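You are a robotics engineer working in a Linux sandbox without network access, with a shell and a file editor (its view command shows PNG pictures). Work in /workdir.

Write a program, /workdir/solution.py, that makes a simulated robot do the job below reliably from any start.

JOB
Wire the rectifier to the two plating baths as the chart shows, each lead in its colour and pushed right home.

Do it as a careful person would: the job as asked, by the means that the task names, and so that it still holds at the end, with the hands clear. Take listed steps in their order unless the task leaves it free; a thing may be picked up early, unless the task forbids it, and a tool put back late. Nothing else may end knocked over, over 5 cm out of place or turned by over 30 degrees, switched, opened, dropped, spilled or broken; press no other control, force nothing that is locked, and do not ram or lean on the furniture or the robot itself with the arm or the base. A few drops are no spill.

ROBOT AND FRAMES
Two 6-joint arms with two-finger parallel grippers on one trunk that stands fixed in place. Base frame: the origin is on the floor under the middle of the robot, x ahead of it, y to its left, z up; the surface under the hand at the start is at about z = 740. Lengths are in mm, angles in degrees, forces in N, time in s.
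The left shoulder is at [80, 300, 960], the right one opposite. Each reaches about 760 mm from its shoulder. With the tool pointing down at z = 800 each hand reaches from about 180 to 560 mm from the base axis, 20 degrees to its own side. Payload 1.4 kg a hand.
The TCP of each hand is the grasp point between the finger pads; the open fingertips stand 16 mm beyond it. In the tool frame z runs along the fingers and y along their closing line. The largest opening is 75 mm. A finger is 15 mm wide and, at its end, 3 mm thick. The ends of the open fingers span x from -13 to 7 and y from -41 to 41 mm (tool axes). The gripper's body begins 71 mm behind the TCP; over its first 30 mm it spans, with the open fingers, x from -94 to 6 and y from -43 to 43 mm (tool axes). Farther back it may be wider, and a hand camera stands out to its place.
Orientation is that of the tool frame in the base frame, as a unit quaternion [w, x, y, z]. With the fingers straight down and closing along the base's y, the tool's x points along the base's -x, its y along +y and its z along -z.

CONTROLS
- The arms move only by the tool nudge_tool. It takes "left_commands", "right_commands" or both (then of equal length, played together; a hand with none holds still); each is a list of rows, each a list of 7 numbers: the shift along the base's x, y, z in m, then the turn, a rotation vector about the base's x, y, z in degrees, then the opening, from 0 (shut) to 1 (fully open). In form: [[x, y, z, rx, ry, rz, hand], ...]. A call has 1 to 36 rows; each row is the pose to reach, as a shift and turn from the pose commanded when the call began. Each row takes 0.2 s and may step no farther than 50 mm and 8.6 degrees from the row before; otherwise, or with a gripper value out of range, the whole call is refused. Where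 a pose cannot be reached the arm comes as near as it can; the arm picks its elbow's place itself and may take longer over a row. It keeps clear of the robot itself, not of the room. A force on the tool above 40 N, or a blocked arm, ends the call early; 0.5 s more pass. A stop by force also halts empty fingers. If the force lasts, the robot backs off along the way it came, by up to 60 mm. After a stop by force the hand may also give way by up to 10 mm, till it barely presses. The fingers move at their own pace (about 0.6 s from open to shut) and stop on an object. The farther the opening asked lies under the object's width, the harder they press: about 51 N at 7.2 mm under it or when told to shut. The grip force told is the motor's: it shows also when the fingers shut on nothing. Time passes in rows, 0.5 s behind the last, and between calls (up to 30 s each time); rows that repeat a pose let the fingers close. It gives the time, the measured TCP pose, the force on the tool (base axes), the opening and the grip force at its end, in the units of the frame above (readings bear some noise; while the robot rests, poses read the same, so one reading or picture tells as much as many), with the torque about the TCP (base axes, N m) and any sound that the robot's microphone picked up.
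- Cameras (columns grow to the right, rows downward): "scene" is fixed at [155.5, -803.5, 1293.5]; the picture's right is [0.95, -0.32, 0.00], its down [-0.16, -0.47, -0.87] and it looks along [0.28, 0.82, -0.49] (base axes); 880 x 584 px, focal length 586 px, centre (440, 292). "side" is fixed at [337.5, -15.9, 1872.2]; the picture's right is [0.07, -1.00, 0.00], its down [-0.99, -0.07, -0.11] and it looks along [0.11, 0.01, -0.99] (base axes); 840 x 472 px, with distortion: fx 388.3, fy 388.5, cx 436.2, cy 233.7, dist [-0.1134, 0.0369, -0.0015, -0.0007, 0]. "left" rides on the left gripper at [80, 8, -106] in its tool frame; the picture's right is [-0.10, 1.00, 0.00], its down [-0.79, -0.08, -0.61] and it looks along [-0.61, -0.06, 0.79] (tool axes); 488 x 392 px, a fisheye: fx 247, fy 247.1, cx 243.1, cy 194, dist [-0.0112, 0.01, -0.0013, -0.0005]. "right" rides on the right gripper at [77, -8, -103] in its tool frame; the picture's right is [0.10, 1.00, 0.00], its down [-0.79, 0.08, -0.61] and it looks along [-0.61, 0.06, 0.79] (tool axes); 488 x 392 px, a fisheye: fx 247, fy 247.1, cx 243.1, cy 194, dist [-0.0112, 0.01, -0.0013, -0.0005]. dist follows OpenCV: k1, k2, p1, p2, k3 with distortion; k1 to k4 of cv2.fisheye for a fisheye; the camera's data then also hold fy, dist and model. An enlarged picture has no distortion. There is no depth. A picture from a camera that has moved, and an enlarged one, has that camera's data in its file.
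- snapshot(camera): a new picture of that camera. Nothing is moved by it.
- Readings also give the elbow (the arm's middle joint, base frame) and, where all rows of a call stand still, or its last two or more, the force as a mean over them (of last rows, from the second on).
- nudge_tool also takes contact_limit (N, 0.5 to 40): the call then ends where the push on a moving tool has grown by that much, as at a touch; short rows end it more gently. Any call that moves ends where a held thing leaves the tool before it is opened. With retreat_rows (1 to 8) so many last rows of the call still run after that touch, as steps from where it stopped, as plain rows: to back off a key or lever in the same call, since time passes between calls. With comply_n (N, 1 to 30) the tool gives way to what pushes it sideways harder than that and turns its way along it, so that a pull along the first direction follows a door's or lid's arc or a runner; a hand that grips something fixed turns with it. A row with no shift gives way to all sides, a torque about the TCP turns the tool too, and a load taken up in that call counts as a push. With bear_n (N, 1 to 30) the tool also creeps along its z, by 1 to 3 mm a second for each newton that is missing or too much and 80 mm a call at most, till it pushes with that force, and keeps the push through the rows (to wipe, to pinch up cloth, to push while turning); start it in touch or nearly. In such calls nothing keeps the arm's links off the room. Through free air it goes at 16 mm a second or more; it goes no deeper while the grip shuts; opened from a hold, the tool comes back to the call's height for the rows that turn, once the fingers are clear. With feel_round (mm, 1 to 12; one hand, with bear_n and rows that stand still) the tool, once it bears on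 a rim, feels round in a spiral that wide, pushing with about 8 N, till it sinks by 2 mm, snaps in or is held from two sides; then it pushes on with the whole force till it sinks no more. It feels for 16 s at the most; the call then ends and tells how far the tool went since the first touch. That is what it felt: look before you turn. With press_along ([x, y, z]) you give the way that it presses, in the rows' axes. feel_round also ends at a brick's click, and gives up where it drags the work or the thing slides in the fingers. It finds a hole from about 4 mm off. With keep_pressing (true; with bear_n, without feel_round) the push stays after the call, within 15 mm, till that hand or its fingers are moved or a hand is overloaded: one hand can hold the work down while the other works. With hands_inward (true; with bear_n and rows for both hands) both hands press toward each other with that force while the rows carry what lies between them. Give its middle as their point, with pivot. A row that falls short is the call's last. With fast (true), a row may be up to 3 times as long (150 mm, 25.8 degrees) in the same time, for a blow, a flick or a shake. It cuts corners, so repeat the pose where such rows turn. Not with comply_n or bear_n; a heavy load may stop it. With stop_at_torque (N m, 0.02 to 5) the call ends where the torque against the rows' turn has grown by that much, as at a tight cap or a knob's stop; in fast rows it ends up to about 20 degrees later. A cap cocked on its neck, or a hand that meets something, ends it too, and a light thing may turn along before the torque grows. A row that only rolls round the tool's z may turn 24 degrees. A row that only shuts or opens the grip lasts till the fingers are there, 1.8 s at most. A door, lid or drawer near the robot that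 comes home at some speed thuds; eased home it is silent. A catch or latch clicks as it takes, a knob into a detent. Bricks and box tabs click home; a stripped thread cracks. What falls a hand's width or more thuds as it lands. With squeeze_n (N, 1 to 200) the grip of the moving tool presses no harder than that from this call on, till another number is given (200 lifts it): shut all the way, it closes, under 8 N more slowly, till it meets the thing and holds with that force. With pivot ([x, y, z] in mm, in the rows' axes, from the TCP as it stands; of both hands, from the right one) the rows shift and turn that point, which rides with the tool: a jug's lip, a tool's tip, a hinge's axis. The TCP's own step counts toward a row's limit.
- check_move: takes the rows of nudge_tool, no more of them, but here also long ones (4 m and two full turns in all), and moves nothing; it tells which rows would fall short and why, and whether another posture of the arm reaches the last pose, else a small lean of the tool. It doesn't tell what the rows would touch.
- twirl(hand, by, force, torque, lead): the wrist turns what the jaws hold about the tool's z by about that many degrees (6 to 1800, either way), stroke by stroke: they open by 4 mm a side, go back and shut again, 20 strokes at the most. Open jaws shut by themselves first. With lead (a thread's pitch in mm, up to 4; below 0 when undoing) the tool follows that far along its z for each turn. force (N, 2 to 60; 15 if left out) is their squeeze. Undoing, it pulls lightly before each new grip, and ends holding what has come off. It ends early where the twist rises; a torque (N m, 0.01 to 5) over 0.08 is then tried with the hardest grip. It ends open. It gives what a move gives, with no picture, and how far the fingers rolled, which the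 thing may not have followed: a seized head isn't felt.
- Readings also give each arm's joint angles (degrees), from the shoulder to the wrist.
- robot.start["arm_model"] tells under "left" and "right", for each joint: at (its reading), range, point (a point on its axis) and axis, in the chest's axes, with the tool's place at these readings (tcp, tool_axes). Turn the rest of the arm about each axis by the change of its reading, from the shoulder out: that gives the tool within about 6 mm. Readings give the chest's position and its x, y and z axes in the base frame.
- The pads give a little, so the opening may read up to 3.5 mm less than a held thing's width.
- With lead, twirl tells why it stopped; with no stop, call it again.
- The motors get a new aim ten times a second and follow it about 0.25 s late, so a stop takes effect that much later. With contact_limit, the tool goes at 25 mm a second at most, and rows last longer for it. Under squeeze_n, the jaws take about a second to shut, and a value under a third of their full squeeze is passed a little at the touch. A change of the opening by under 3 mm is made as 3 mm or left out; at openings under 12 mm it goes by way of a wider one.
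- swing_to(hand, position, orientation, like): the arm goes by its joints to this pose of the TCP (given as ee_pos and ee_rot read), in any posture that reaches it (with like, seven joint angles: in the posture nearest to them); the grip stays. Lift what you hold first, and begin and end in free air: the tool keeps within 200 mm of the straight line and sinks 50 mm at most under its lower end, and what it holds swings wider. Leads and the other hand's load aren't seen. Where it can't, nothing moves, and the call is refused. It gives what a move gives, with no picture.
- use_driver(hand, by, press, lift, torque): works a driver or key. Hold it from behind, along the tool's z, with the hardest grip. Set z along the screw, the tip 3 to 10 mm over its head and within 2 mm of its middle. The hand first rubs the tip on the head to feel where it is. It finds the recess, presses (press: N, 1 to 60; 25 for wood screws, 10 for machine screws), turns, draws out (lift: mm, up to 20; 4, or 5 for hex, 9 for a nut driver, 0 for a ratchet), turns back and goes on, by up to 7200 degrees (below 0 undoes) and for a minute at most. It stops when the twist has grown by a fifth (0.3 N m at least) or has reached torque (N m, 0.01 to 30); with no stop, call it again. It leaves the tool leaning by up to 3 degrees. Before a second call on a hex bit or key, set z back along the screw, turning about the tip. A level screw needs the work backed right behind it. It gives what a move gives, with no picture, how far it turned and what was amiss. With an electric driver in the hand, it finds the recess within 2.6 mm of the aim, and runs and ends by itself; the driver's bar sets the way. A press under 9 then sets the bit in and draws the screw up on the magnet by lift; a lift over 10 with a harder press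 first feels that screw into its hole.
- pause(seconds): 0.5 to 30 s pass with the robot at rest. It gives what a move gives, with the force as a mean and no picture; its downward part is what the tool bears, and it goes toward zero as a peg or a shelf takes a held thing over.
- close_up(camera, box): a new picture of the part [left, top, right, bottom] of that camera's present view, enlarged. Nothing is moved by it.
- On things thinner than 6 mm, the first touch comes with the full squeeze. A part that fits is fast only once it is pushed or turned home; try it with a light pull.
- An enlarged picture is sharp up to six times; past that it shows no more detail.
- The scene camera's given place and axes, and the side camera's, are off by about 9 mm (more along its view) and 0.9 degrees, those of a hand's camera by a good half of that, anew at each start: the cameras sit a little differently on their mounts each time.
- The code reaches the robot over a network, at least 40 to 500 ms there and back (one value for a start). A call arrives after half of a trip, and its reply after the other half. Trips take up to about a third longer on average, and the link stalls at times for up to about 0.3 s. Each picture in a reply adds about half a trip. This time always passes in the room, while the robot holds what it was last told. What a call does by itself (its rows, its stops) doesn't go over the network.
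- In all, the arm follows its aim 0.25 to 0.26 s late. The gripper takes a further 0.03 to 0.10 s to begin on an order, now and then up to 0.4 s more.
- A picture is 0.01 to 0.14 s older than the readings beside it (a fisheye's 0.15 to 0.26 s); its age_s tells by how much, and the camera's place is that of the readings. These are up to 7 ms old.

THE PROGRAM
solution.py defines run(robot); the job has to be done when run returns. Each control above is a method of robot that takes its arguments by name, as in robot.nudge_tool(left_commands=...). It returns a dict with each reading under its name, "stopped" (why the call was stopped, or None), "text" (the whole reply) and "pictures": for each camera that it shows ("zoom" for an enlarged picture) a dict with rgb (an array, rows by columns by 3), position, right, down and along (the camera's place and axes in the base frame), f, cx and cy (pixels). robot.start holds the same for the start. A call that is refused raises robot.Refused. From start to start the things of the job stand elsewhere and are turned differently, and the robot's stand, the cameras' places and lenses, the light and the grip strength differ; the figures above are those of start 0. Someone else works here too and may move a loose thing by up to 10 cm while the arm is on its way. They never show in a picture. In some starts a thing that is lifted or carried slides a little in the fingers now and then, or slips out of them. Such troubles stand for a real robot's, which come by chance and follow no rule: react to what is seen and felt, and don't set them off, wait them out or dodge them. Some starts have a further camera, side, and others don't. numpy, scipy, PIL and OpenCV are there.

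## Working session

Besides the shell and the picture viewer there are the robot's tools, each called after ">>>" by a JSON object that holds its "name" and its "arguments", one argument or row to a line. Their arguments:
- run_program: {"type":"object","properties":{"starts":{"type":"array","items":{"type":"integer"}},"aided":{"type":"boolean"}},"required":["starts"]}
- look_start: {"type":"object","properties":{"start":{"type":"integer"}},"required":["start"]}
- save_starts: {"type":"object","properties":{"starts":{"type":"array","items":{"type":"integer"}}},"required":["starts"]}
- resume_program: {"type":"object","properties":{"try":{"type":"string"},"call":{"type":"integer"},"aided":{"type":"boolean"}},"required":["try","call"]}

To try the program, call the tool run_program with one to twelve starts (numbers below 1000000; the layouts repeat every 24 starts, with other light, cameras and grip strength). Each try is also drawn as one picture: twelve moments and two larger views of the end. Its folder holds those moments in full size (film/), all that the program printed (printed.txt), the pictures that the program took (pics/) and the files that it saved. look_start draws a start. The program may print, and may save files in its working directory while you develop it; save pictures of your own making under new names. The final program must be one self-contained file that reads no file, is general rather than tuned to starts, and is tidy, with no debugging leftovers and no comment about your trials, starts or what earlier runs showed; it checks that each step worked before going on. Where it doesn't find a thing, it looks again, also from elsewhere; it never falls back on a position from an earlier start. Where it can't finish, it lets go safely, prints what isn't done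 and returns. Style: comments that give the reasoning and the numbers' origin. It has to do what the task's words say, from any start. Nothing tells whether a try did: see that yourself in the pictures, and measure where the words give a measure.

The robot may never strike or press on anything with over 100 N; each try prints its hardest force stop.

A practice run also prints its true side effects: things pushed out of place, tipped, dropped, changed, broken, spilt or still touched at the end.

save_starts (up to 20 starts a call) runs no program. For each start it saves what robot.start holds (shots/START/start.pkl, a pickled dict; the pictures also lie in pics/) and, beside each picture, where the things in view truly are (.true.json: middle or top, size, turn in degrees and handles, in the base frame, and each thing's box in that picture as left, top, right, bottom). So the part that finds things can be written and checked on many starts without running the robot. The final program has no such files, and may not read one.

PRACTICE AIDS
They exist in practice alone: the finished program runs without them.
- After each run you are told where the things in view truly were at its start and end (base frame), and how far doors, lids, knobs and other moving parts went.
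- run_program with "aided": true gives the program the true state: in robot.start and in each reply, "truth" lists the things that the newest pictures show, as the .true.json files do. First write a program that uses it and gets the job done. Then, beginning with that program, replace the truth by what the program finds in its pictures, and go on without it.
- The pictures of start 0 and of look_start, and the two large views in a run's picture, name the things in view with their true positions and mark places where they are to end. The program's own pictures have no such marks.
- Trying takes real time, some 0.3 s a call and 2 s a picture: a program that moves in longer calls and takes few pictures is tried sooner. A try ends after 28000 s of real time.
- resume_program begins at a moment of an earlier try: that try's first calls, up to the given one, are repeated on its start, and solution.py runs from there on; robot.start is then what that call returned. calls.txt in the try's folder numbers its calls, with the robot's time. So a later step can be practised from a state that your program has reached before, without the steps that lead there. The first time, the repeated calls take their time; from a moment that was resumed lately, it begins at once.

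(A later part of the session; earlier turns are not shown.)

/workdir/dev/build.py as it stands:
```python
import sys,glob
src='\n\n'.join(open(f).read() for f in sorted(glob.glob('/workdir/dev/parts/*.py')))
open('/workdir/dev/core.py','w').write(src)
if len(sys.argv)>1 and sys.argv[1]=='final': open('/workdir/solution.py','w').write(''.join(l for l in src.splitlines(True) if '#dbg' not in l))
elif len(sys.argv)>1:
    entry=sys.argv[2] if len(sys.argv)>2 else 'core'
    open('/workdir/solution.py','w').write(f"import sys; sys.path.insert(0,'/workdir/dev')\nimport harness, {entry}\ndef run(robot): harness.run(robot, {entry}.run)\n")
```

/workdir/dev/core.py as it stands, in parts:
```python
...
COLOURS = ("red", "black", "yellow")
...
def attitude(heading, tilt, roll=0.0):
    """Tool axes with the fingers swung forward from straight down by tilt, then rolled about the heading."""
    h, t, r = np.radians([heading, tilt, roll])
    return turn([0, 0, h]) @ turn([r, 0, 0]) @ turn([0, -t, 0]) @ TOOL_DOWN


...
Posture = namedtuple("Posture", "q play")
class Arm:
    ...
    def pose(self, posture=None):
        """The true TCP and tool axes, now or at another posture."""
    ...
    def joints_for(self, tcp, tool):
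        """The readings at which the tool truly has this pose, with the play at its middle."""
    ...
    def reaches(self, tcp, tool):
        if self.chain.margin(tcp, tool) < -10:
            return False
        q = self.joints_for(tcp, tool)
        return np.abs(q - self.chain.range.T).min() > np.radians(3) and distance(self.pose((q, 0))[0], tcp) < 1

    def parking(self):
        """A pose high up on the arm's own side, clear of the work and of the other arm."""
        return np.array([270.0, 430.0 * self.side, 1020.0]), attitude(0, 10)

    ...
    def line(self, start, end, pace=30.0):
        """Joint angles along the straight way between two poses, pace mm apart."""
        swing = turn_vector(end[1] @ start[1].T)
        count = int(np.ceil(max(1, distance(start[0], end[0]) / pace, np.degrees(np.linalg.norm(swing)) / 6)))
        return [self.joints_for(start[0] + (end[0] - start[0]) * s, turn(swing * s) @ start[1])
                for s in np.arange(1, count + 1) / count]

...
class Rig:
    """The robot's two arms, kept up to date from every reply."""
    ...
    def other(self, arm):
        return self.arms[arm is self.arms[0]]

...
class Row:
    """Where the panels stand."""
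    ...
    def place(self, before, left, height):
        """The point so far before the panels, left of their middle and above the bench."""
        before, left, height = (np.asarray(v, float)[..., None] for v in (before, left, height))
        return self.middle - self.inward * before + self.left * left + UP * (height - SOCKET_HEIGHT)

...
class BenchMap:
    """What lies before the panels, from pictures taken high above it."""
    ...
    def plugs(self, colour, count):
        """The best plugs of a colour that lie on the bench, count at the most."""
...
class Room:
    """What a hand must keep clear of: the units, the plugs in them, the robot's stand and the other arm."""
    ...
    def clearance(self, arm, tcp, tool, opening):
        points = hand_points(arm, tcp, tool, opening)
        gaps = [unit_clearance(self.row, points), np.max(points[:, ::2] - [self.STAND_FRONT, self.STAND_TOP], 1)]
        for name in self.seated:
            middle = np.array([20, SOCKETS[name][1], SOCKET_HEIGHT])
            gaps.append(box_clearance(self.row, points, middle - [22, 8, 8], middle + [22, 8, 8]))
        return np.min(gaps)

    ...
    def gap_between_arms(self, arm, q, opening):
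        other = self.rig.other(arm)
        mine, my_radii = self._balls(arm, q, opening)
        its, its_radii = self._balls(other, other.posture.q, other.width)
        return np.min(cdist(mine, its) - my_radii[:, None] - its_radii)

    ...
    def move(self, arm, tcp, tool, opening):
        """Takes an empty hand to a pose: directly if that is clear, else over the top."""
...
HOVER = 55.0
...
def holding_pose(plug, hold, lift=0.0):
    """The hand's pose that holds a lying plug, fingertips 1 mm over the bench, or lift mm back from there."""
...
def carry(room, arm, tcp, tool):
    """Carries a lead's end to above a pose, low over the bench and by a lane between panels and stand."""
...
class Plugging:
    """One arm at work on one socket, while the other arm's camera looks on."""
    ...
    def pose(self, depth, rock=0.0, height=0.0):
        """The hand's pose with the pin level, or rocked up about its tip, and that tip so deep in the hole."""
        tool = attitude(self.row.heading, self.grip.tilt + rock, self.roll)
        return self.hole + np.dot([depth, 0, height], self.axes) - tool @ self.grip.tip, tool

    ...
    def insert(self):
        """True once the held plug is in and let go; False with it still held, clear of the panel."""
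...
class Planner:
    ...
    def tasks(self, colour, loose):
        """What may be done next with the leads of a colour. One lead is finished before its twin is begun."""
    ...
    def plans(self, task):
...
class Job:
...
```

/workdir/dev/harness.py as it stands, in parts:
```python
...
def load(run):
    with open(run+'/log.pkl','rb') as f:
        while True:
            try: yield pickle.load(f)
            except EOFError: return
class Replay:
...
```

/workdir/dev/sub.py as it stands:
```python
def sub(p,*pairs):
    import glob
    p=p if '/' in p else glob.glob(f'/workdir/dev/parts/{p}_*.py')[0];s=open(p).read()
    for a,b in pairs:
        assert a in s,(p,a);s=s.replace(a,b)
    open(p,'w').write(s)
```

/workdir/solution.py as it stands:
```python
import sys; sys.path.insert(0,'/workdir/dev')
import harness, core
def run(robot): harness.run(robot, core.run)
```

```bash
cd /workdir && cat dev/parts/e_room.py dev/parts/f_hold.py dev/parts/g_plug.py
```

```text
# ---------------------------------------------------------------------------------------------------
# Room to move
# ---------------------------------------------------------------------------------------------------
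def box_clearance(row, points, low, high):
    """How far points lie outside a box given as (before the panels, to the left, above the bench)."""
    local = np.stack([row.before(points), row.leftward(points), points[..., 2] - BENCH], -1)
    outside = np.maximum(low - local, local - high)
    return np.linalg.norm(np.maximum(outside, 0), axis=-1) + np.minimum(outside.max(-1), 0)


def unit_clearance(row, points):
    return np.min([box_clearance(row, points, (-200, right, -99), (-setback, left, height))
                   for right, left, setback, height in BOXES], 0)


def hand_points(arm, tcp, tool, opening):
    """Points along the hand's edges: fingers that flare to 37 mm thick, body, wrist, camera and motor."""
    inner = opening / 2
    edges = np.array([[(7, inner + 3.5, 16), (0, inner + 37, -60)], [(-9, inner + 3.5, 16), (-60, inner + 37, -66)],
                      [(-9, inner, 16), (-92, inner, -66)], [(0, inner + 37, -60), (-60, inner + 37, -66)],
                      [(6, 50, -72), (-94, 45, -72)], [(-44, 50, -90), (-44, 45, -200)],
                      [(-94, 20, -101), (-85, 20, -200)], [(0, 20, -110), (97, 22, -100)]])
    half = np.linspace(edges[:, 0], edges[:, 1], 9).reshape(-1, 3)
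    # The fifth joint's motor, 66 mm across, stands out from the wrist by 95 mm in the arm's plane.
    wrist = tcp + tool @ arm.chain.wrist
    across = unit(np.cross(UP, wrist - arm.chain.points[0]))
    outward = unit(np.cross(tool[:, 2], across))
    motor = np.array(list(itertools.product((60, 95), (-33, 33), (-33, 33))))
    return np.vstack([tcp + np.vstack([half, half * [1, -1, 1]]) @ tool.T,
                      wrist + motor @ [outward, across, np.cross(outward, across)]])


class Room:
    """What a hand must keep clear of: the units, the plugs in them, the robot's stand and the other arm."""

    STAND_FRONT, STAND_TOP = 182.0, 885.0   # of the slab under the arms, with the margin that the robot keeps
    LINK_RADIUS = 45.0

    def __init__(self, rig, row, seated):
        self.rig, self.row, self.seated = rig, row, seated

    def clearance(self, arm, tcp, tool, opening):
        points = hand_points(arm, tcp, tool, opening)
        gaps = [unit_clearance(self.row, points), np.max(points[:, ::2] - [self.STAND_FRONT, self.STAND_TOP], 1)]
        for name in self.seated:
            middle = np.array([20, SOCKETS[name][1], SOCKET_HEIGHT])
            gaps.append(box_clearance(self.row, points, middle - [22, 8, 8], middle + [22, 8, 8]))
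        return np.min(gaps)

    def admits(self, arm, tcp, tool, opening):
        return self.clearance(arm, tcp, tool, opening) > 2 and arm.reaches(tcp, tool)

    def _balls(self, arm, q, opening):
        joints = arm.chain.forward(q)[2]
        hand = hand_points(arm, *arm.pose((q, 0)), opening)
        links = np.linspace(joints[:4], joints[1:5], 7).reshape(-1, 3)
        return np.vstack([hand, links]), np.r_[np.zeros(len(hand)), np.full(len(links), self.LINK_RADIUS)]

    def gap_between_arms(self, arm, q, opening):
        other = self.rig.other(arm)
        mine, my_radii = self._balls(arm, q, opening)
        its, its_radii = self._balls(other, other.posture.q, other.width)
        return np.min(cdist(mine, its) - my_radii[:, None] - its_radii)

    def _free(self, arm, q, opening):
        pose = arm.pose((q, 0))
        return min(self.clearance(arm, *pose, opening), self.gap_between_arms(arm, q, opening) - 15,
                   hand_points(arm, *pose, opening)[:, 2].min() - BENCH - 25)

    def first_clear(self, arm, paths, opening):
        """The first path that keeps 18 mm clear of everything, or as much as its ends do."""
        for path in paths:
            wanted = min(20, self._free(arm, arm.posture.q, opening), self._free(arm, path[-1], opening)) - 2
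            if all(self._free(arm, q, opening) > wanted for q in path):
                return path
        raise Trouble(f"the {arm.hand} hand has no clear way")

    def move(self, arm, tcp, tool, opening):
        """Takes an empty hand to a pose: directly if that is clear, else over the top."""
        start, end = arm.pose(), (tcp, tool)

        def paths():
            yield arm.arc(start, end)
            for height, between in itertools.product((170, 240), (arm.arc, arm.line)):
                rise, sink = ((self.row.place(max(self.row.before(p), 120), self.row.leftward(p),
                                              max(p[2] - BENCH, height)), axes) for p, axes in (start, end))
                yield arm.line(start, rise) + between(rise, sink) + arm.line(sink, end)

        arm.follow(self.first_clear(arm, paths(), max(opening, arm.width)), opening)
        if arm.adrift and tcp[2] > BENCH + 200:
            arm.swing(tcp, tool)
        if distance(arm.pose()[0], tcp) > 15:
            arm.adrift = True
            raise Trouble(f"the {arm.hand} hand fell short of its pose")
# ---------------------------------------------------------------------------------------------------
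# Taking hold of a plug
# ---------------------------------------------------------------------------------------------------
# The fingers' front edges slope at 45 degrees. Tilted by 42 they stand nearly upright, which keeps
# them 8 mm off the rectifier's top edge, and the camera behind them still clears the bench.
TILT = 42.0
OPENING = 22.0      # 5 mm to spare on each side, yet narrow enough to get in between neighbours
HOVER = 55.0
SET_BACK = 10.5     # of the fingers' lowest corners behind the body's middle; 14 mm of it stay free

# How the hand stands to the plug. A yaw of 180 takes it from the pin's side.
Hold = namedtuple("Hold", "tilt yaw roll")


def hold_cost(hold):
    return (hold.roll / 16) ** 2 + (wrap(2 * hold.yaw) / 20) ** 2


# Where reach or a panel forbids a square hold, the fingers come askew and right the plug as they shut.
PLUGGING_HOLDS = sorted((Hold(TILT, yaw, roll) for yaw in (0, 7, -7, 14, -14, 21, -21)
                         for roll in (0, 8, -8, 16, -16, 23, -23, 30, -30)), key=hold_cost)
SHIFTING_HOLDS = sorted((Hold(tilt, yaw + skew, roll) for tilt in (10, TILT) for yaw in (0, 180)
                         for skew in (0, 20, -20) for roll in (0, 16, -16, 30, -30)), key=hold_cost)
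CORD_HOLDS = [hold for hold in SHIFTING_HOLDS if hold.roll == 0]


def holding_pose(plug, hold, lift=0.0):
    """The hand's pose that holds a lying plug, fingertips 1 mm over the bench, or lift mm back from there."""
    heading, yaw, roll = np.radians([heading_of(plug.axis), hold.yaw, hold.roll])
    frame = turn([0, 0, heading]) @ turn([roll, 0, 0]) @ turn([0, 0, yaw])
    tool = frame @ attitude(0, hold.tilt)
    # The fingers' lowest corners go as far past the plug's axis as the lower one has room for.
    depth = (BODY_RADIUS - 1 - 9.5 * abs(np.sin(roll))) / np.cos(roll)
    corner = plug.middle - (SET_BACK - 4) * plug.axis + frame @ [-4, 0, lift - depth]   # the pads bear 4 mm ahead
    return corner - tool @ Arm.FINGERTIPS.mean(0), tool


def find_hold(room, arm, plug, holds):
    return next((hold for hold in holds if all(room.admits(arm, *holding_pose(plug, hold, lift), OPENING)
                                               for lift in (0, HOVER, HOVER / 2))), None)


def holds_plug(arm):
    """The 12 mm body reads 11 between the pads; a sleeve reads less, a cord caught with it more."""
    return 10.0 < arm.width < 12.3


def holds_cord(arm):
    return 1.0 < arm.width < 5.0


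def check_held(arm, holds=holds_plug):
    if not holds(arm):
        raise Trouble(f"the {arm.hand} hand has no proper hold (opening {arm.width} mm)")


CARRY_BEFORE, CARRY_HEIGHT = 125.0, 78.0    # of the TCP: the pin passes over the plugs that are in


def carry(room, arm, tcp, tool):
    """Carries a lead's end to above a pose, low over the bench and by a lane between panels and stand."""
    row, start, end = room.row, arm.pose(), (np.r_[tcp[:2], BENCH + CARRY_HEIGHT], tool)

    def paths():
        for higher, farther, between in itertools.product((0, 40, 90), (0, 30, -20, 60), (arm.line, arm.arc)):
            on, off = ((row.place(CARRY_BEFORE + farther, row.leftward(p), CARRY_HEIGHT + higher), axes)
                       for p, axes in (start, end))
            yield arm.line(start, on, 20) + between(on, off, 22) + arm.line(off, end, 20)

    arm.follow(room.first_clear(arm, paths(), arm.width))
# ---------------------------------------------------------------------------------------------------
# Plugging in
# ---------------------------------------------------------------------------------------------------
# A plug in the fingers: its pin's tip in tool axes, and the tilt of the hand that sets the pin level.
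Grip = namedtuple("Grip", "tip tilt")


def square_grip(tilt):
    return Grip(Arm.FINGERTIPS.mean(0) + attitude(0, tilt).T @ [TIP + SET_BACK, 0, BODY_RADIUS - 1], tilt)


class Plugging:
    """One arm at work on one socket, while the other arm's camera looks on."""

    STAND_OFF = 14.0    # from there the onlooker sees the pin against the white panel, beside the disc
    # Under a push the wrist bends, unseen by its readings: mm and degrees for each N.
    GIVE, NOD = 0.22, 0.07
    FLUSH = 0.8         # twice the scatter of standing_out

    def __init__(self, room, arm, name):
        self.room, self.row, self.rig = room, room.row, room.rig
        self.arm, self.onlooker = arm, room.rig.other(arm)
        self.name, self.colour, self.hole = name, SOCKETS[name][0], room.row.socket(name)
        self.axes = np.array([self.row.inward, self.row.left, UP])
        self.grip = square_grip(TILT)
        # Rolling the hand about the pin, toward its own shoulder, lets it reach farther across. A push
        # needs some reach beyond the pin's length.
        self.cost = np.inf
        for self.roll in np.array([0, -12, -24]) * arm.side:
            if arm.reaches(*self.pose(-80)) and arm.reaches(*self.pose(50)):
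                self.cost = abs(self.roll) / 12 + distance(arm.chain.points[0], self.hole) / 200
                break

    def pose(self, depth, rock=0.0, height=0.0):
        """The hand's pose with the pin level, or rocked up about its tip, and that tip so deep in the hole."""
        tool = attitude(self.row.heading, self.grip.tilt + rock, self.roll)
        return self.hole + np.dot([depth, 0, height], self.axes) - tool @ self.grip.tip, tool

    def tip(self):
        """Where the readings put the pin's tip: how deep, and how far left of and above the hole."""
        tcp, tool = self.arm.pose()
        return self.axes @ (tcp + tool @ self.grip.tip - self.hole)

    def insert(self):
        """True once the held plug is in and let go; False with it still held, clear of the panel."""
        gate = self.pose(47 - CARRY_BEFORE, height=20)
        carry(self.room, self.arm, *gate)
        check_held(self.arm)
        bare = self.look_from(55)
        for _ in range(3):
            if not self.line_up(bare):
                break
            if self.find_hole():
                self.push_home()
                return True
        self.arm.glide(*gate, 12)
        self.room.move(self.onlooker, *self.onlooker.parking(), 75)
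        return False

    # ---- looking on
    def look(self):
        self.rig.rest()
        return self.onlooker.look_at(self.hole - 22 * self.row.inward, 45)

    def look_from(self, angle):
        """Looks from about that angle to the pin, and from high enough to see over the neighbouring plugs."""
        onlooker, room = self.onlooker, self.room
        for away, more in itertools.product((380, 430, 490), (0, 8, -8)):
            heading = self.row.heading - (angle + more) * onlooker.side
            tool = attitude(heading, 32)
            camera = self.hole - 22 * self.row.inward + away * unit(UP / 3 - level(heading))
            tcp = camera - tool @ (onlooker.mount[0] * [1, 0, 1])
            if (room.admits(onlooker, tcp, tool, 75)
                    and room.gap_between_arms(onlooker, onlooker.joints_for(tcp, tool), 75) > 45):
                room.move(onlooker, tcp, tool, 75)
                return self.look()
        raise Trouble(f"the {onlooker.hand} hand has no place to look on from")

    def line_up(self, bare):
        """Holds the plug before its socket and measures how it sits in the fingers; False if too badly."""
        hole, colour, usual = self.hole, self.colour, square_grip(TILT)
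        disc, clarity = find_disc(bare, tints(bare, hole), colour, self.row, hole)
        for _ in range(3):
            self.arm.glide(*self.pose(-self.STAND_OFF), 8)
            view = self.look()
            check_held(self.arm)
            tint = tints(view, hole, 100) * newly_covered(view, bare, self.row)[..., None]
            if clarity > 0.5:
                view.place = view.place + hole - disc   # so the pin is measured against the socket itself
            tcp, tool = self.arm.pose()
            plane = (tool @ attitude(0, TILT).T).T[::2]     # ahead and up, midway between the pads
            plug = match_plug(view, tint, colour, tcp + tool @ usual.tip - TIP * plane[0], plane, 14,
                              range(-48, 49, 6), 0.5, rear=4)
            angle = heading_of(plane @ plug.axis)
            plug = match_plug(view, tint, colour, plug.middle, plane, 1.6, angle + np.arange(-4, 4.1), 0.2, rear=4)
            assumed = self.grip
            self.grip = Grip(tool.T @ (plug.middle + TIP * plug.axis - tcp), TILT - heading_of(plane @ plug.axis))
            print('   held', attitude(0, TILT) @ (self.grip.tip - usual.tip), round(self.grip.tilt, 1), round(plug.score, 2), 'disc', disc - hole, round(clarity, 2), 'room', round(self.room.clearance(self.arm, *self.pose(PIN_LENGTH), 12), 1)); DBG('held', view, plug, hole)  #dbg
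            # Two thirds of the pin are enough to hold the plug while the hand takes a better grip.
            if plug.score < 0.5 or abs(self.grip.tilt - TILT) > 14 or self.room.clearance(
                    self.arm, *self.pose(12), 12) < 0:
                return False
            if distance(self.grip.tip, assumed.tip) < 5:
                return True
        return False

    # ---- pushing
    def press(self, steps):
        """Steps of (depth, rock, force along the pin, to the left and upward)."""
        self.arm.press([(*self.pose(depth, rock), np.dot(force, self.axes)) for depth, rock, force in steps])
        check_held(self.arm)

    def find_hole(self):
        """True once the pin is 6 mm in.

        The round tip finds the hole by itself from 1 mm off. From farther, it is led round on the disc
        under a light push, by a sideways force that grows until it overcomes friction.
        """
        self.arm.settle(*self.pose(-3), self.row.inward, 0.8)
        print('   lined', self.tip())  #dbg
        self.press([(depth, 0, [push, 0, 0]) for depth, push in ((-1.5, 0), (0, 0), (1.5, 1.5), (3, 3), (5, 4))])
        print('   touch', self.tip())  #dbg
        for sway in (0, 1.8, 2.5, 3.2, 4.0):
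            depth = self.tip()[0]
            if depth > 6:
                break
            circle = [(depth - 1, 0, [2, *(sway * level(angle)[:2] * [1, 1.2])]) for angle in range(0, 360, 45) if sway]
            self.press(circle + [(depth + 1, 0, [4, 0, 0]), (depth + 4, 0, [5, 0, 0])])
            print('   sway', sway, self.tip())  #dbg
        return self.tip()[0] > 6

    def push_home(self):
        """Pushes a pin that is in its hole as far as it will go, and lets go whatever happens."""
        print('   in ', self.arm.hand, self.tip())  #dbg
        try:
            self.rock_in()
        except Trouble as trouble:
            print(f"The push at {self.name} was broken off: {trouble}.")
        # Leaving upward and back takes the fingers off the plug without touching its cord.
        self.arm.grip(OPENING + 4)
        tcp, tool = self.arm.pose()
        self.arm.glide(tcp + tool @ attitude(0, TILT).T @ [-25, 0, 45], tool, 12)

    def rock_in(self):
        """The pin slides freely for 13 mm. Beyond, it jams unless true to a degree, so it is rocked.

        Each stroke pushes a little harder, and swings as far as the last one on that side found to be
        free. The snap comes 3 mm short of home, so the strokes go on until a pair of them gains nothing.
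        """
        depth, *aside = self.tip()
        self.grip = self.grip._replace(tip=self.grip.tip - self.arm.pose()[1].T @ (aside @ self.axes[1:]))
        self.rig.snapped, begun_in = False, depth > 14
        self.press([(d, 0, [6, 0, 0]) for d in np.linspace(depth, max(depth, 14), 4)])
        depths, rock, swing = [self.tip()[0] - self.GIVE * 6], 0.0, {1: 1.8, -1: 1.8}
        for side, push in zip(itertools.cycle((1, -1)), np.minimum(np.arange(11, 31, 1.5), 24)):
            rocks = np.linspace(rock, side * swing[side], 6)[1:]
            self.press([(depths[-1] + 1, angle + self.NOD * push, [push, 0, 0]) for angle in rocks])
            rock = rocks[-1]
            swing[side] += np.clip(0.5 - side * self.arm.torque @ self.row.left, -0.6, 0.4)     # it binds at 0.5 N m
            depths.append(self.tip()[0] - self.GIVE * push)
            print('   push', push, round(rock, 1), self.tip() - [self.GIVE * push, 0, 0], self.arm.torque)  #dbg
            stalled = len(depths) > 2 and depths[-1] - depths[-3] < 0.6
            cramped = self.room.clearance(self.arm, *self.pose(depths[-1]), 12) < 1
            if cramped or stalled and (self.rig.snapped or begun_in and push > 19):
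                break
        self.press([(depths[-1] + 1, self.NOD * push, [push, 0, 0]), (depths[-1], 0, [0, 0, 0])])

    # ---- checking
    def make_sure(self, view):
        """By how much the plug stands out in the end, after up to two more pushes; None if it is not in."""
        out = self.measure(view)
        for _ in range(2):
            if out is None or out < self.FLUSH:
                break
            self.push_again(out)
            out = self.measure(self.look())
        return out

    def measure(self, view):
        """A cord may hide the plug or blur its outline, so a bad finding is checked from another angle."""
        outs = [standing_out(view, self.row, self.name)]
        DBG('home', view, None)  #dbg
        if outs[0] is None or outs[0] > self.FLUSH:
            outs.append(standing_out(self.look_from(66), self.row, self.name))
        print('   out', self.name, [o and round(o, 1) for o in outs])  #dbg
        return min((out for out in outs if out is not None), default=None)

    def push_again(self, out):
        """Takes a fresh grip on a plug that stands out; it lets the hand lean back a little more."""
        arm, depth = self.arm, PIN_LENGTH - out
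        self.grip = square_grip(TILT + 2)
        above = self.pose(depth - 25, height=45)
        self.room.move(arm, *above, OPENING + 4)
        if arm.adrift:
            arm.swing(*above)
        arm.glide(*self.pose(depth - 1, height=15), 10)
        arm.settle(*self.pose(depth), self.row.left, 1.2)
        arm.grip(0)
        self.push_home()
```

```bash
cd /workdir && cat dev/parts/h_job.py; cat dev/harness.py dev/probes.py dev/chk.py dev/ev3.py dev/s
```

```text
# ---------------------------------------------------------------------------------------------------
# Choosing the next step
# ---------------------------------------------------------------------------------------------------
# One end of a lead, the socket for it, the lead's other end, and how little this is wished for now.
Task = namedtuple("Task", "plug socket mate cost")
# How a task is taken on. The way is "plug", or else "shift" or "tug", which only bring the plug to a
# better place, by its body or by its cord. The handle is the plug, or a stand-in for it on the cord.
Plan = namedtuple("Plan", "task way arm handle hold cost")


class Planner:
    """Decides from the latest map of the bench which end to take next, and how."""

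    def __init__(self, room):
        self.room, self.row, self.seated = room, room.row, room.seated
        self.setbacks = []      # the places where a plug has been reached for before
        self.last_seen = {}
        self.bench = None

    def setbacks_at(self, plug):
        return sum(distance(place, plug.middle) < 20 for place in self.setbacks)

    def choose(self, bench):
        self.bench = bench
        loose = [plug for colour in COLOURS for plug in bench.plugs(
            colour, sum(kind == colour and name not in self.seated for name, (kind, _) in SOCKETS.items()))]
        print('   loose', *[f'{p.colour[0]}({self.row.before(p.middle):.0f},{p.middle[1]:.0f},h{heading_of(p.axis):.0f},{p.score:.2f})' for p in loose])  #dbg
        tasks = [task for colour in COLOURS for task in self.tasks(colour, loose)]
        plans = [plan for task in tasks for plan in self.plans(task)]
        if min((plan.cost for plan in plans), default=np.inf) > 14:
            plans += [plan for task in tasks for plan in self.tugs(task)]
        if not plans:
            raise Trouble("no loose plug is in sight and in reach")
        for p in sorted(plans, key=lambda plan: plan.cost)[:4]: print('   plan', p.way, p.handle.middle[:2].round(), p.task.socket, p.arm.hand, tuple(p.hold), round(p.cost, 1))  #dbg
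        return min(plans, key=lambda plan: plan.cost)

    def tasks(self, colour, loose):
        """What may be done next with the leads of a colour. One lead is finished before its twin is begun."""
        lines = [line[1:] for line in CHART if line[0] == colour and not set(line[1:]) <= set(self.seated)]
        begun = [(a, b) for line in lines for a, b in (line, line[::-1]) if a in self.seated]
        plugs = [plug for plug in loose if plug.colour == colour]
        fixed = [Plug(colour, self.row.socket(name) - BODY_HALF * self.row.inward, self.row.inward, 1.0)
                 for name, _ in begun]
        ends = plugs + fixed
        leads = self.pair_up(colour, plugs, ends) if len(lines) > 1 else [ends] if len(ends) == 2 else []
        if begun:
            return [Task(plug, name, mate, self.hindrance([name], [plug], loose) - 1)
                    for plug, mate in leads for end, (_, name) in zip(fixed, begun) if mate is end]
        # The lead farther left takes the line farther left, and so do its ends, so that cords do not
        # loop. Leads near the panels go first, before others are laid over them.
        lines.sort(key=lambda line: SOCKETS[line[1]][1])
        leads.sort(key=lambda lead: sum(self.row.leftward(plug.middle) for plug in lead))
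        tasks = []
        for lead, line in zip(leads, lines):
            lead = sorted(lead, key=lambda plug: self.row.leftward(plug.middle))
            line = sorted(line, key=lambda name: SOCKETS[name][1])
            cost = min(self.row.before(plug.middle) for plug in lead) / 40
            for k in (0, 1):
                hindrance = self.hindrance([line[k]], [lead[k]], loose) + self.hindrance([line[1 - k]], lead, loose)
                tasks.append(Task(lead[k], line[k], lead[1 - k], cost + hindrance))
        return tasks

    def hindrance(self, names, gone, loose):
        """A plug in a socket bars the hand from plugs lying under it; that is worse than one shift."""
        return 11 * any(self.row.before(plug.middle) < 75 and abs(self.row.leftward(plug.middle) - SOCKETS[name][1]) < 80
                        for name in names for plug in loose if not any(plug is other for other in gone))

    def pair_up(self, colour, plugs, ends):
        """Which ends of two leads of one colour belong together."""
        costs = {}
        for i, plug in enumerate(plugs):
            for j, cost in enumerate(self.bench.cord_costs(plug, ends)):
                costs.setdefault((min(i, j), max(i, j)), []).append(cost)
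        costs = {pair: np.mean(both_ways) for pair, both_ways in costs.items() if pair[0] != pair[1]}
        print('   pairs', colour, {k: round(float(v)) for k, v in costs.items()})  #dbg
        # Two plugs that were seen to be one lead, and have not stirred since, are still one.
        for pair, lead in itertools.product(costs, self.last_seen.get(colour, [])):
            if cdist([ends[k].middle for k in pair], lead).min(1).max() < 12:
                costs[pair] = min(costs[pair], 4) - 3
        options = [[a, b] for a, b in itertools.combinations(costs, 2) if len({*a, *b}) == 4]
        pairs = min(options or [[pair] for pair in costs], key=lambda option: sum(map(costs.get, option)), default=[])
        if min(map(costs.get, pairs), default=99) > 15:
            return []
        leads = [[ends[k] for k in pair] for pair in pairs]
        self.last_seen[colour] = [[plug.middle for plug in lead] for lead in leads]
        return leads

    def plans(self, task):
        for arm in self.room.rig.arms:
            for way, holds, cost in (("plug", PLUGGING_HOLDS, Plugging(self.room, arm, task.socket).cost),
                                     ("shift", SHIFTING_HOLDS, 9)):
                hold = find_hold(self.room, arm, task.plug, holds) if cost < np.inf else None
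                if hold:
                    cost += task.cost + hold_cost(hold) + (3 if way == "plug" else 1.5) * self.setbacks_at(task.plug)
                    yield Plan(task, way, arm, task.plug, hold, cost)

    def tugs(self, task):
        """Plans to take a plug that the fingers cannot get at by a bare stretch of its cord."""
        for walked, spots, steps, costs in self.bench.walk_cord(task.plug):
            if walked > 200 or costs[0] > 10:
                return
            if walked % 20 == 0:
                handle = task.plug._replace(middle=spots[0] - SET_BACK * steps[0], axis=-steps[0])
                cost = task.cost + 12 + walked / 80 + 20 * self.bench.clutter(spots[0]) + 2 * self.setbacks_at(handle)
                for arm in self.room.rig.arms:
                    hold = find_hold(self.room, arm, handle, CORD_HOLDS)
                    if hold:
                        yield Plan(task, "tug", arm, handle, hold, cost + hold_cost(hold))

    def bare_spot(self, plan, hold):
        """Where to lay a held handle so that its plug lies clear and can be taken to its socket."""
        task, arm, row = plan.task, plan.arm, self.row
        tcp, tool = arm.pose()
        heading, overhang = heading_of(-tool[:, 0]) - hold.yaw, distance(task.plug.middle, plan.handle.middle)
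        spots = []
        for before, aside, swing in itertools.product(range(110, 201, 30), range(-320, 321, 40), range(-180, 180, 30)):
            handle = task.plug._replace(middle=row.place(before, row.leftward(tcp) + aside, BODY_RADIUS),
                                        axis=level(heading + swing))
            plug = handle._replace(middle=handle.middle + overhang * handle.axis)
            toward_mate = task.mate.middle - handle.middle
            taut = task.mate.middle[2] > PLUG_Z + 10 and np.linalg.norm(toward_mate) > CORD_LENGTH - 30 - overhang
            if 105 < row.before(plug.middle) < 215 and not taut:
                # A cord that leaves toward its other end is hardly bent, and will not spring away.
                spots.append((20 * self.bench.clutter(plug.middle) + abs(aside) / 150 + abs(swing) / 90
                              + unit(toward_mate) @ plug.axis, handle, plug))
        takers = [taker for taker in self.room.rig.arms if Plugging(self.room, taker, task.socket).cost < np.inf]
        fallback = None
        for _, handle, plug in sorted(spots, key=lambda spot: spot[0]):
            if find_hold(self.room, arm, handle, [hold]):
                if any(find_hold(self.room, taker, plug, PLUGGING_HOLDS[:1]) for taker in takers):
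                    return handle
                fallback = fallback or handle
        if fallback is None:
            raise Trouble("there is no place to lay the plug down")
        return fallback


# ---------------------------------------------------------------------------------------------------
# The job
# ---------------------------------------------------------------------------------------------------
class Job:
    ROUNDS = 22         # ten plugs, and room for shifting, slips and misses

    def __init__(self, rig, row):
        self.rig, self.row = rig, row
        self.seated = {}    # the sockets that have their plug, and by how much it was seen to stand out
        self.room = Room(rig, row, self.seated)
        self.planner = Planner(self.room)

    def run(self):
        for round_number in range(self.ROUNDS):
            try:
                if self.rig.popped or len(self.seated) == len(SOCKETS):
                    self.inspect()
                if len(self.seated) == len(SOCKETS):
                    return
                self.carry_out(self.planner.choose(self.look_over(round_number)))
            except Trouble as trouble:
                print(f"Starting this step over: {trouble}.")
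                for arm in self.rig.arms:
                    self.let_go(arm)

    def look_over(self, round_number):
        """Maps the bench, from a slightly different place each time so that nothing stays hidden."""
        spread = (250, 215, 285)[round_number % 3]
        self.raise_hands(lambda arm: (self.row.place(200, spread * arm.side, 290), attitude(0, 10)))
        self.rig.rest()
        return BenchMap(self.row, [arm.look_at(self.row.place(135, left * arm.side, 0), 180)
                                   for arm in self.rig.arms for left in (spread - 115, spread + 110)])

    def carry_out(self, plan):
        other = self.rig.other(plan.arm)
        self.room.move(other, *other.parking(), 75)
        hold = self.pick(plan)
        plugging = Plugging(self.room, plan.arm, plan.task.socket)
        if plan.way == "plug" and plugging.insert():
            self.seated[plugging.name] = np.inf
            self.note(plugging.name, plugging.make_sure(plugging.look()))
        else:
            self.lay_down(plan, hold)

    def note(self, name, out):
        if out is None:
            del self.seated[name]
            print(f"There is no plug in {name}.")
        else:
            self.seated[name] = out
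            print(f"The {SOCKETS[name][0]} plug is " + ("home" if out < Plugging.FLUSH else f"{out:.1f} mm short of home") + f" in {name}.")

    def inspect(self):
        """Looks at every plug again, since work on later leads may have tugged at earlier ones."""
        for arm in self.rig.arms:
            self.raise_hands(Arm.parking)
            for name in [name for name in SOCKETS if name in self.seated and (SOCKETS[name][1] + 1) * arm.side > 0]:
                plugging = Plugging(self.room, arm, name)
                self.note(name, plugging.make_sure(plugging.look_from(55)))
        self.rig.popped = False

    # ---- fetching
    def pick(self, plan):
        arm, handle, hold = plan.arm, plan.handle, plan.hold
        # After a miss here the fingers stay higher, above a cord that may lie alongside the plug. For a
        # cord they go right down onto the bench.
        lift = -2.5 if plan.way == "tug" else (0.0, 3.5, 1.5)[self.planner.setbacks_at(handle) % 3]
        holds = holds_cord if plan.way == "tug" else holds_plug
        self.planner.setbacks.append(handle.middle)
        arm.grip(OPENING)
        self.room.move(arm, *holding_pose(handle, hold, HOVER), OPENING)
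        if plan.way != "tug":
            handle = self.look_closer(arm, handle)
            hold = find_hold(self.room, arm, handle, sorted(
                (other for other in (PLUGGING_HOLDS if plan.way == "plug" else SHIFTING_HOLDS)
                 if other.tilt == hold.tilt and abs(other.yaw - hold.yaw) < 45), key=hold_cost))
            if not hold:
                raise Trouble(f"there is no room to take the {handle.colour} plug")
        arm.settle(*holding_pose(handle, hold, 16), UP, 1.2)
        arm.glide(*holding_pose(handle, hold, lift), 5)
        print('   down', attitude(heading_of(handle.axis), 0).T @ (arm.pose()[0] - holding_pose(handle, hold, lift)[0]) * [-1, 1, -1], tuple(hold), lift)  #dbg
        arm.grip(0)
        print('   shut', attitude(heading_of(handle.axis), 0).T @ (arm.pose()[0] - holding_pose(handle, hold, lift)[0]) * [-1, 1, -1], arm.width)  #dbg
        # Drawing the plug back as it rises slips it out from under any cord that lies across it. Even
        # with a poor hold that is worth doing, as the plug then lies differently for the next try.
        tcp, tool = holding_pose(handle, hold, 6)
        drawn = (tcp - 30 * handle.axis - max(0.0, 30 * -handle.axis @ self.row.inward) * self.row.inward, tool)
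        if not self.room.admits(arm, *drawn, 12):
            drawn = (tcp, tool)
        raised = (drawn[0] + holding_pose(handle, hold, HOVER)[0] - tcp, tool)
        path = arm.line(arm.pose(), drawn, 10)
        if not holds(arm):
            arm.follow(path)
            check_held(arm, holds)
            path = []
        arm.follow(path + arm.line(drawn, raised, 15))
        check_held(arm, holds)
        return hold

    def look_closer(self, arm, plug):
        """The plug as the hand above it sees it."""
        self.rig.rest()
        view = arm.look_at(plug.middle, 60)
        seen = find_lying_plug(view, tints(view, plug.middle), plug.colour, plug.middle, 12,
                               heading_of(plug.axis) + np.arange(-20, 21, 10))
        print('   hover', seen.middle - plug.middle, round(wrap(heading_of(seen.axis) - heading_of(plug.axis)), 1), round(seen.score, 2)); DBG('hover', view, seen)  #dbg
        if seen.score < 0.5:
            raise Trouble(f"the {plug.colour} plug is not where it was seen")
        # The view is flat, so an error in the hand's height looks like a shift along the bench. The
        # plug is taken to be on the line of sight, near where the map has it.
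        ray = unit(seen.middle - view.place)
        return seen._replace(middle=seen.middle + np.clip(0.8 * (plug.middle - seen.middle) @ ray, -5, 3) * ray)

    def lay_down(self, plan, hold):
        arm, hold = plan.arm, Hold(hold.tilt, 180 * round(hold.yaw / 180), 0)
        spot = self.planner.bare_spot(plan, hold)
        print('   lay down', spot.middle, heading_of(spot.axis))  #dbg
        carry(self.room, arm, *holding_pose(spot, hold))
        arm.glide(*holding_pose(spot, hold, 2.5), 10)
        arm.grip(OPENING)
        arm.glide(*holding_pose(spot, hold, HOVER))

    # ---- clearing off
    def raise_hands(self, pose_for):
        """The hand that is farther out on its own side goes first, and so makes room for the other."""
        for arm in sorted(self.rig.arms, key=lambda arm: arm.side * (arm.pose()[0] - pose_for(arm)[0])[1]):
            self.room.move(arm, *pose_for(arm), max(arm.opening, OPENING))

    def let_go(self, arm):
        """Sets down whatever a hand still holds, and lifts it off the bench. Each part is tried regardless."""
        tcp, tool = arm.pose()
        if arm.opening == 0 and arm.width > 1 and tcp[2] > BENCH + 35:
            with contextlib.suppress(Trouble):
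                for height in (tcp[2] - BENCH, 25):
                    arm.glide(self.row.place(max(self.row.before(tcp), 110), self.row.leftward(tcp), height), tool, 10)
        with contextlib.suppress(Trouble):
            arm.grip(max(arm.opening, OPENING))
        tcp = arm.pose()[0]
        if tcp[2] < BENCH + 70:
            with contextlib.suppress(Trouble):
                arm.glide(tcp + HOVER * unit(np.cross(tool[:, 1], np.cross(UP, tool[:, 1]))), tool)


def run(robot):
    rig, seated = Rig(robot), {}
    try:
        job = Job(rig, Survey(rig).run())
        seated = job.seated
        job.run()
        job.raise_hands(Arm.parking)
    except Trouble as trouble:
        print(f"Stopped: {trouble}.")
    undone = [name for name in SOCKETS if seated.get(name, np.inf) >= Plugging.FLUSH]
    print(f"Not done: no plug is right home in {', '.join(undone)}." if undone else "All five leads are plugged in.")
"""logs every call to log.pkl (a stream of pickles) and all prints to out.txt"""
import pickle,sys,traceback,time,shutil,numpy as np
np.set_printoptions(precision=2,suppress=True,linewidth=200)
class Logged:
    def __init__(s,r):
        s._r=r;s.start=r.start;s.Refused=r.Refused;s.n=0;s.f=open('log.pkl','wb');pickle.dump(('start',{},dict(r.start)),s.f);s.truth=None
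    def __getattr__(s,name):
        def f(**k):
            s.n+=1
            try: r=getattr(s._r,name)(**k)
            except s._r.Refused as e:
                pickle.dump((name,k,str(e)),s.f);print('REFUSED',name,e);raise
            pickle.dump((name,k,dict(r)),s.f);s.f.flush();s.truth=r.get('truth') or s.truth
            if name not in('snapshot','close_up','check_move'):
                x=[l for l in r['text'].split('\n') if not l.startswith(('left_','right_','left joints','right joints','chest','t:','stops so far'))]
                if x: print('   >',*x)
            return r
        return f
class Out:
    def __init__(s,f,L): s.f=f;s.L=L;s.nl=True
    def write(s,t):
        if s.nl and t: s.f.write(f'{s.L.n:4d} ')
        s.f.write(t);s.nl=t.endswith('\n');s.f.flush()
    def flush(s): pass
def run(robot,fn):
    L=Logged(robot);so=sys.stdout;sys.stdout=Out(open('out.txt','w'),L);t=time.time();shutil.copy('/workdir/dev/core.py','core_used.txt')
    try:
        import probes;probes.install(L)
        fn(L)
    except Exception: print(traceback.format_exc());print('CRASH',file=so)
    print('wall',round(time.time()-t),'cpu',round(time.process_time()));sys.stdout=so;L.f.close()
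def load(run):
    with open(run+'/log.pkl','rb') as f:
        while True:
            try: yield pickle.load(f)
            except EOFError: return
class Replay:
    class Refused(Exception): pass
    def __init__(s,run): s.it=load(run);s.start=next(s.it)[2];s.n=0;s.truth=None
    def __getattr__(s,name):
        def f(**k):
            n,kk,r=next(s.it);s.n+=1;assert n==name,(s.n,n,name)
            if isinstance(r,str): raise s.Refused(r)
            s.truth=r.get('truth') or s.truth
            return r
        return f
import core,cv2,numpy as np,pickle,os
def install(L):
    os.makedirs('d',exist_ok=True)
    def DBG(tag,view,plug,pt=None):
        im=view.rgb[...,::-1].copy();dot=lambda P,c:cv2.circle(im,tuple(np.clip(view.project(P),-999,999).round().astype(int)),2,c,-1)
        if plug is not None:
            for t in(-15,15,33): dot(plug.middle+t*plug.axis,(0,255,0))
        if pt is not None: dot(pt,(255,255,0))
        cv2.imwrite(f'd/{L.n:04d}_{tag}.jpg',im[::-1,::-1])
    core.DBG=DBG
    init=core.BenchMap.__init__
    def f(s,row,views):
        init(s,row,views);b,l=np.mgrid[-60:320,620:-620:-1];P=row.place(b,l,4);best=np.full(b.shape,1e9);mos=np.zeros((*b.shape,3))
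        for v in views:
            d=np.where(v.sample(P,np.ones(v.rgb.shape[:2]))>0.99,np.linalg.norm(P-v.place,axis=-1),1e9);m=d<best;best[m]=d[m];mos[m]=v.sample(P)[m]
        cv2.imwrite(f'd/{L.n:04d}_map.jpg',np.uint8(mos[...,::-1]));pickle.dump((row.numbers,views),open(f'd/{L.n:04d}_map.pkl','wb'))
    core.BenchMap.__init__=f
    keep_states(L,'state.pkl')
def keep_states(L,path):
    f=open(path,'wb');jobs=[];ji=core.Job.__init__;call=core.Rig.call
    def init(s,rig,row): ji(s,rig,row);jobs.append(s)
    def c(s,control,**k):
        if jobs and jobs[-1].row is not None:
            j=jobs[-1];pickle.dump((L.n,[(a.errors,a.command,a.opening,tuple(a.posture)) for a in s.arms],j.row.numbers,dict(j.seated)),f);f.flush()
        return call(s,control,**k)
    core.Job.__init__=init;core.Rig.call=c
def restore(L,run,n):
    """the job as it stood after call n of a run"""
    import harness
    run='/workdir/runs/'+run;now=L.start;L.start=next(harness.load(run))[2];rig=core.Rig(L)
    with open(run+'/state.pkl','rb') as f:
        while True:
            m,arms,row,seated=pickle.load(f)
            if m==n: break
    for a,(e,c,o,p) in zip(rig.arms,arms): a.errors,a.command,a.opening,a.posture=e,c,o,core.Posture(*p)
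    job=core.Job(rig,core.Row(*row));job.seated.update(seated);rig.rest()
    return job
"""summary of runs: rounds, troubles, forces"""
import sys,re,glob
for d in sorted(sum((glob.glob(f'/workdir/runs/{a}*') for a in sys.argv[1:]),[]),key=lambda d:(d.split('_')[0],int(d.split('start')[1]))):
    t=open(d+'/out.txt').read();L=t.split('\n')
    F=[re.search(r'push (\d+)',L[i+1]).group(1) for i,l in enumerate(L) if 'heard: snap' in l and 'push' in L[i+1]]
    print(d.split('/')[-1],'home',t.count('is home in'),'laid',t.count('lay down'),'lined',t.count('lined'),'sways',len(re.findall(r'sway [1-9]',t)),'F',' '.join(F),'|',L[-2])
    for l in L:
        if re.search('Starting|Stopped|Not done|Error|REFUSED|NOTE',l) or('>' in l and 'heard: snap' not in l): print('    ',l[:200])
import sys;sys.path.insert(0,'/workdir/dev')
from ev1 import *;import io,contextlib
from multiprocessing import Pool
def one(i):
    row,E,V,T=pickle.load(open(f'D/{i}/ov.pkl','rb'));rig=Rig(Replay(f'D/{i}'))
    for a,e in zip(rig.arms,E): a.errors=e
    J=Job(rig,Row(*row));P=J.planner;P.bench=B=BenchMap(J.row,[v for v in V if v.fisheye is None]);o=f'{i}:'
    loose=[p for c,n in zip(COLOURS,(4,4,2)) for p in B.plugs(c,n)]
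    with contextlib.redirect_stdout(io.StringIO()): TT=[t for c in COLOURS for t in P.tasks(c,loose)]
    t0=time.time()
    for t in TT:
        p=min(list(P.plans(t)) or list(P.tugs(t)),key=lambda p:p.cost,default=None)
        if not p or p.way!='plug' or hold_cost(p.hold)>2.5: o+=f' [{J.row.before(t.plug.middle):.0f},{t.plug.middle[1]:.0f},h{heading_of(t.plug.axis):.0f}>{t.socket[:6]} '+('NONE' if not p else f"{p.way.upper() if p.way!='plug' else ''}{p.hold.yaw},{p.hold.roll}")+']'
        if p:
            a=p.arm;b=rig.other(a);a.follow=lambda path,o=None:setattr(a,'posture',Posture(path[-1],0));b.posture=Posture(b.joints_for(*b.parking()),0);a.adrift=False
            a.posture=Posture(a.joints_for(J.row.place(200,250*a.side,290),attitude(0,10)),0);a.width=22;st='move'
            try:
                J.room.move(a,*holding_pose(p.handle,p.hold,HOVER),22);a.width=11;st='carry'
                if p.way=='plug': carry(J.room,a,*Plugging(J.room,a,t.socket).pose(-78,height=20))
                else:
                    h=Hold(p.hold.tilt,180*round(p.hold.yaw/180),0);carry(J.room,a,*holding_pose(P.bare_spot(p,h),h))
            except Trouble as e: o+=f' <{st} {t.socket} {e}>'
    return o+f' {len(TT)} {time.time()-t0:.1f}s'
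with Pool(2) as p: print('\n'.join(p.map(one,range(24))))
#!/bin/bash
# dev/s RUN START from to
awk -v a=$3 -v b=$4 '$1>=a&&$1<=b' /workdir/runs/$1_start$2/out.txt | awk '/ plan /{if(p)next;p=1} !/ plan /{p=0} 1' | grep -v "pairs\|array" | cut -c1-${5:-130}; echo
```

```bash
cd /workdir && python3 dev/build.py dev && cat dev/ev1.py | head -20 && cat > /tmp/e8.py <<'E'
import sys;sys.path.insert(0,'/workdir/dev')
from ev1 import *;import io,contextlib
i=8
row,E,V,T=pickle.load(open(f'D/{i}/ov.pkl','rb'));rig=Rig(Replay(f'D/{i}'))
for a,e in zip(rig.arms,E): a.errors=e
J=Job(rig,Row(*row));P=J.planner;P.bench=B=BenchMap(J.row,[v for v in V if v.fisheye is None])
loose=[p for c,n in zip(COLOURS,(4,4,2)) for p in B.plugs(c,n)]
print(row)
fc=Room.first_clear
def dbg(self,arm,paths,opening):
    paths=list(paths)
    try: return fc(self,arm,paths,opening)
    except Trouble:
        for path in paths[:8]:
            print([ (round(self.clearance(arm,*arm.pose((q,0)),opening)),round(self.gap_between_arms(arm,q,opening))) for q in path[::2]])
        raise
Room.first_clear=dbg
for t in P.tasks('yellow',loose):
    p=min(list(P.plans(t)),key=lambda p:p.cost);print(t.plug,t.socket,p.way,p.arm.hand,p.hold)
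    a=p.arm;b=rig.other(a);a.follow=lambda path,o=None:setattr(a,'posture',Posture(path[-1],0));b.posture=Posture(b.joints_for(*b.parking()),0);a.adrift=False
    a.posture=Posture(a.joints_for(J.row.place(200,250*a.side,290),attitude(0,10)),0);a.width=22
    try:
        J.room.move(a,*holding_pose(p.handle,p.hold,HOVER),22);a.width=11
        carry(J.room,a,*Plugging(J.room,a,t.socket).pose(-78,height=20))
    except Trouble as e: print(e)
E
python3 /tmp/e8.py
```

```text
import sys,time,glob;sys.path.insert(0,'/workdir/dev')
from core import *;from harness import *;from sheet import sheet
def true_plugs(truth):
    out=[];leads=[t for t in truth if 'lead' in t['name']]
    for t in truth:
        if 'plug' in t['name']:
            c=np.array(t['centre']);col=t['name'].split()[0]
            E=[(np.array(e),k) for k,l in enumerate(leads) if l['name'].startswith(col) for e in l['corners']]
            if not E: continue
            e,k=min(E,key=lambda e:abs(distance(e[0],c)-27));d=unit(c-e+1e-9);out.append((col,c-4*d,d,k))
    return out
def align(P,T):
    T=np.array([t[1][:2] for t in T]);P=np.array(P)[:,:2];z=P@[1,1j];w=T@[1,1j];best=None
    for a in z:
        for b in w:
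            if abs(a-b)<40:
                r,t=1,b-a
                for g in(15,8,4):
                    j=np.abs((r*z+t)[:,None]-w).argmin(1);ok=np.abs(r*z+t-w[j])<g
                    if ok.sum()<2: break
[480.23  48.73   0.3 ]
Plug(colour='yellow', middle=array([ 395.39, -186.21,  746.  ]), axis=array([ 0.15, -0.99,  0.  ]), score=0.7904060482978821) gold probe plug right Hold(tilt=42.0, yaw=14, roll=0)
Plug(colour='yellow', middle=array([313.88, 306.37, 746.  ]), axis=array([-0.17,  0.98,  0.  ]), score=0.8563728332519531) temp plug right Hold(tilt=42.0, yaw=0, roll=-8)
[(77, 86), (84, 142), (84, 126), (91, 155), (83, 185), (71, 214), (54, 243), (41, 270), (34, 289), (33, 313), (33, 325)]
[(77, 86), (84, 142), (83, 149), (79, 157), (71, 167), (56, 179), (48, 193), (46, 209), (50, 228), (59, 250), (59, 270), (50, 292), (42, 314), (35, 326)]
[(78, 85), (75, 117), (66, 151), (63, 181), (41, 210), (24, 225), (11, 242), (4, 263), (3, 287), (19, 313)]
[(78, 85), (93, 96), (95, 109), (93, 124), (90, 140), (87, 158), (73, 179), (60, 201), (48, 225), (35, 251), (24, 276), (14, 287), (5, 301), (33, 325)]
[(78, 87), (82, 145), (66, 130), (69, 148), (79, 175), (80, 204), (82, 232), (67, 259), (57, 287), (53, 315), (55, 339), (33, 325)]
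[(78, 87), (82, 145), (72, 158), (65, 166), (63, 175), (50, 185), (39, 196), (32, 210), (31, 225), (37, 243), (46, 262), (57, 281), (64, 300), (61, 321), (55, 339), (33, 325)]
[(48, 77), (48, 113), (43, 138), (33, 161), (11, 182), (-6, 198), (-19, 216), (-26, 238), (-27, 263), (-6, 292), (33, 325)]
[(48, 77), (61, 90), (65, 104), (68, 121), (61, 139), (47, 158), (33, 178), (20, 201), (8, 223), (-2, 233), (-11, 246), (-19, 261), (-25, 277), (13, 308)]
the right hand has no clear way
```

```bash
cd /workdir && sed -i 's/round(self.gap_between_arms(arm,q,opening)))/round(hand_points(arm,*arm.pose((q,0)),opening)[:,2].min()-BENCH),*arm.pose((q,0))[0].round().astype(int).tolist())/; s/path\[::2\]/path[:7]/; s/paths\[:8\]/paths[:2]/' /tmp/e8.py && python3 /tmp/e8.py
```

```text
[480.23  48.73   0.3 ]
Plug(colour='yellow', middle=array([ 395.39, -186.21,  746.  ]), axis=array([ 0.15, -0.99,  0.  ]), score=0.7904060482978821) gold probe plug right Hold(tilt=42.0, yaw=14, roll=0)
Plug(colour='yellow', middle=array([313.88, 306.37, 746.  ]), axis=array([-0.17,  0.98,  0.  ]), score=0.8563728332519531) temp plug right Hold(tilt=42.0, yaw=0, roll=-8)
[(77, 57, 323, 289, 815), (87, 28, 328, 270, 785), (84, -32, 320, 230, 726), (82, 60, 354, 268, 818), (84, 60, 354, 248, 818), (89, 61, 354, 227, 818), (91, 61, 354, 206, 818)]
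[(77, 57, 323, 289, 815), (87, 28, 328, 270, 785), (84, -32, 320, 230, 726), (84, -27, 328, 223, 730), (83, -22, 335, 215, 735), (81, -18, 341, 207, 740), (79, -13, 347, 198, 745)]
the right hand has no clear way
```

```bash
cd /workdir && cat dev/sub.py && cd dev && python3 - <<'E'
from sub import sub
sub('f',("""            yield arm.line(start, on, 20) + between(on, off, 22) + arm.line(off, end, 20)
""","""            if arm.reaches(*on):
                yield arm.line(start, on, 20) + between(on, off, 22) + arm.line(off, end, 20)
            else:
                yield between(start, off, 22) + arm.line(off, end, 20)
"""))
E
cd .. && python3 dev/build.py dev && python3 dev/ev3.py
```

```text
def sub(p,*pairs):
    import glob
    p=p if '/' in p else glob.glob(f'/workdir/dev/parts/{p}_*.py')[0];s=open(p).read()
    for a,b in pairs:
        assert a in s,(p,a);s=s.replace(a,b)
    open(p,'w').write(s)
0: [198,-221,h-108>gold a SHIFT0,0] [55,308,h112>temp -21,-8] 10 1.8s
1: 10 1.6s
2: [212,-188,h-97>gold w 14,-23] 8 1.2s
3: [17,-414,h-87>gold a 7,23] 10 1.6s
4: 10 1.7s
5: 10 1.6s
6: 10 1.6s
7: [148,265,h107>degrea -14,16] 10 1.6s
8: 10 1.7s
9: 10 1.7s
10: [88,-263,h-104>gold a 21,0] [12,-166,h-85>A+ 21,30] 10 1.7s
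11: 10 1.6s
12: [36,-229,h-94>gold a 14,23] [-6,430,h78>degrea -14,-30] 10 1.9s
13: 10 1.6s
14: [255,-287,h-125>gold w 21,-30] [33,196,h100>temp -7,-23] 10 1.6s
15: 10 1.7s
16: 10 1.9s
17: 10 1.6s
18: 10 1.5s
19: 10 1.8s
20: [252,226,h84>degrea -7,30] [168,-239,h-105>gold p 21,-16] 10 2.3s
21: 10 1.6s
22: [9,383,h77>degrea TUG-20,0] 10 1.9s
23: 10 1.7s
```

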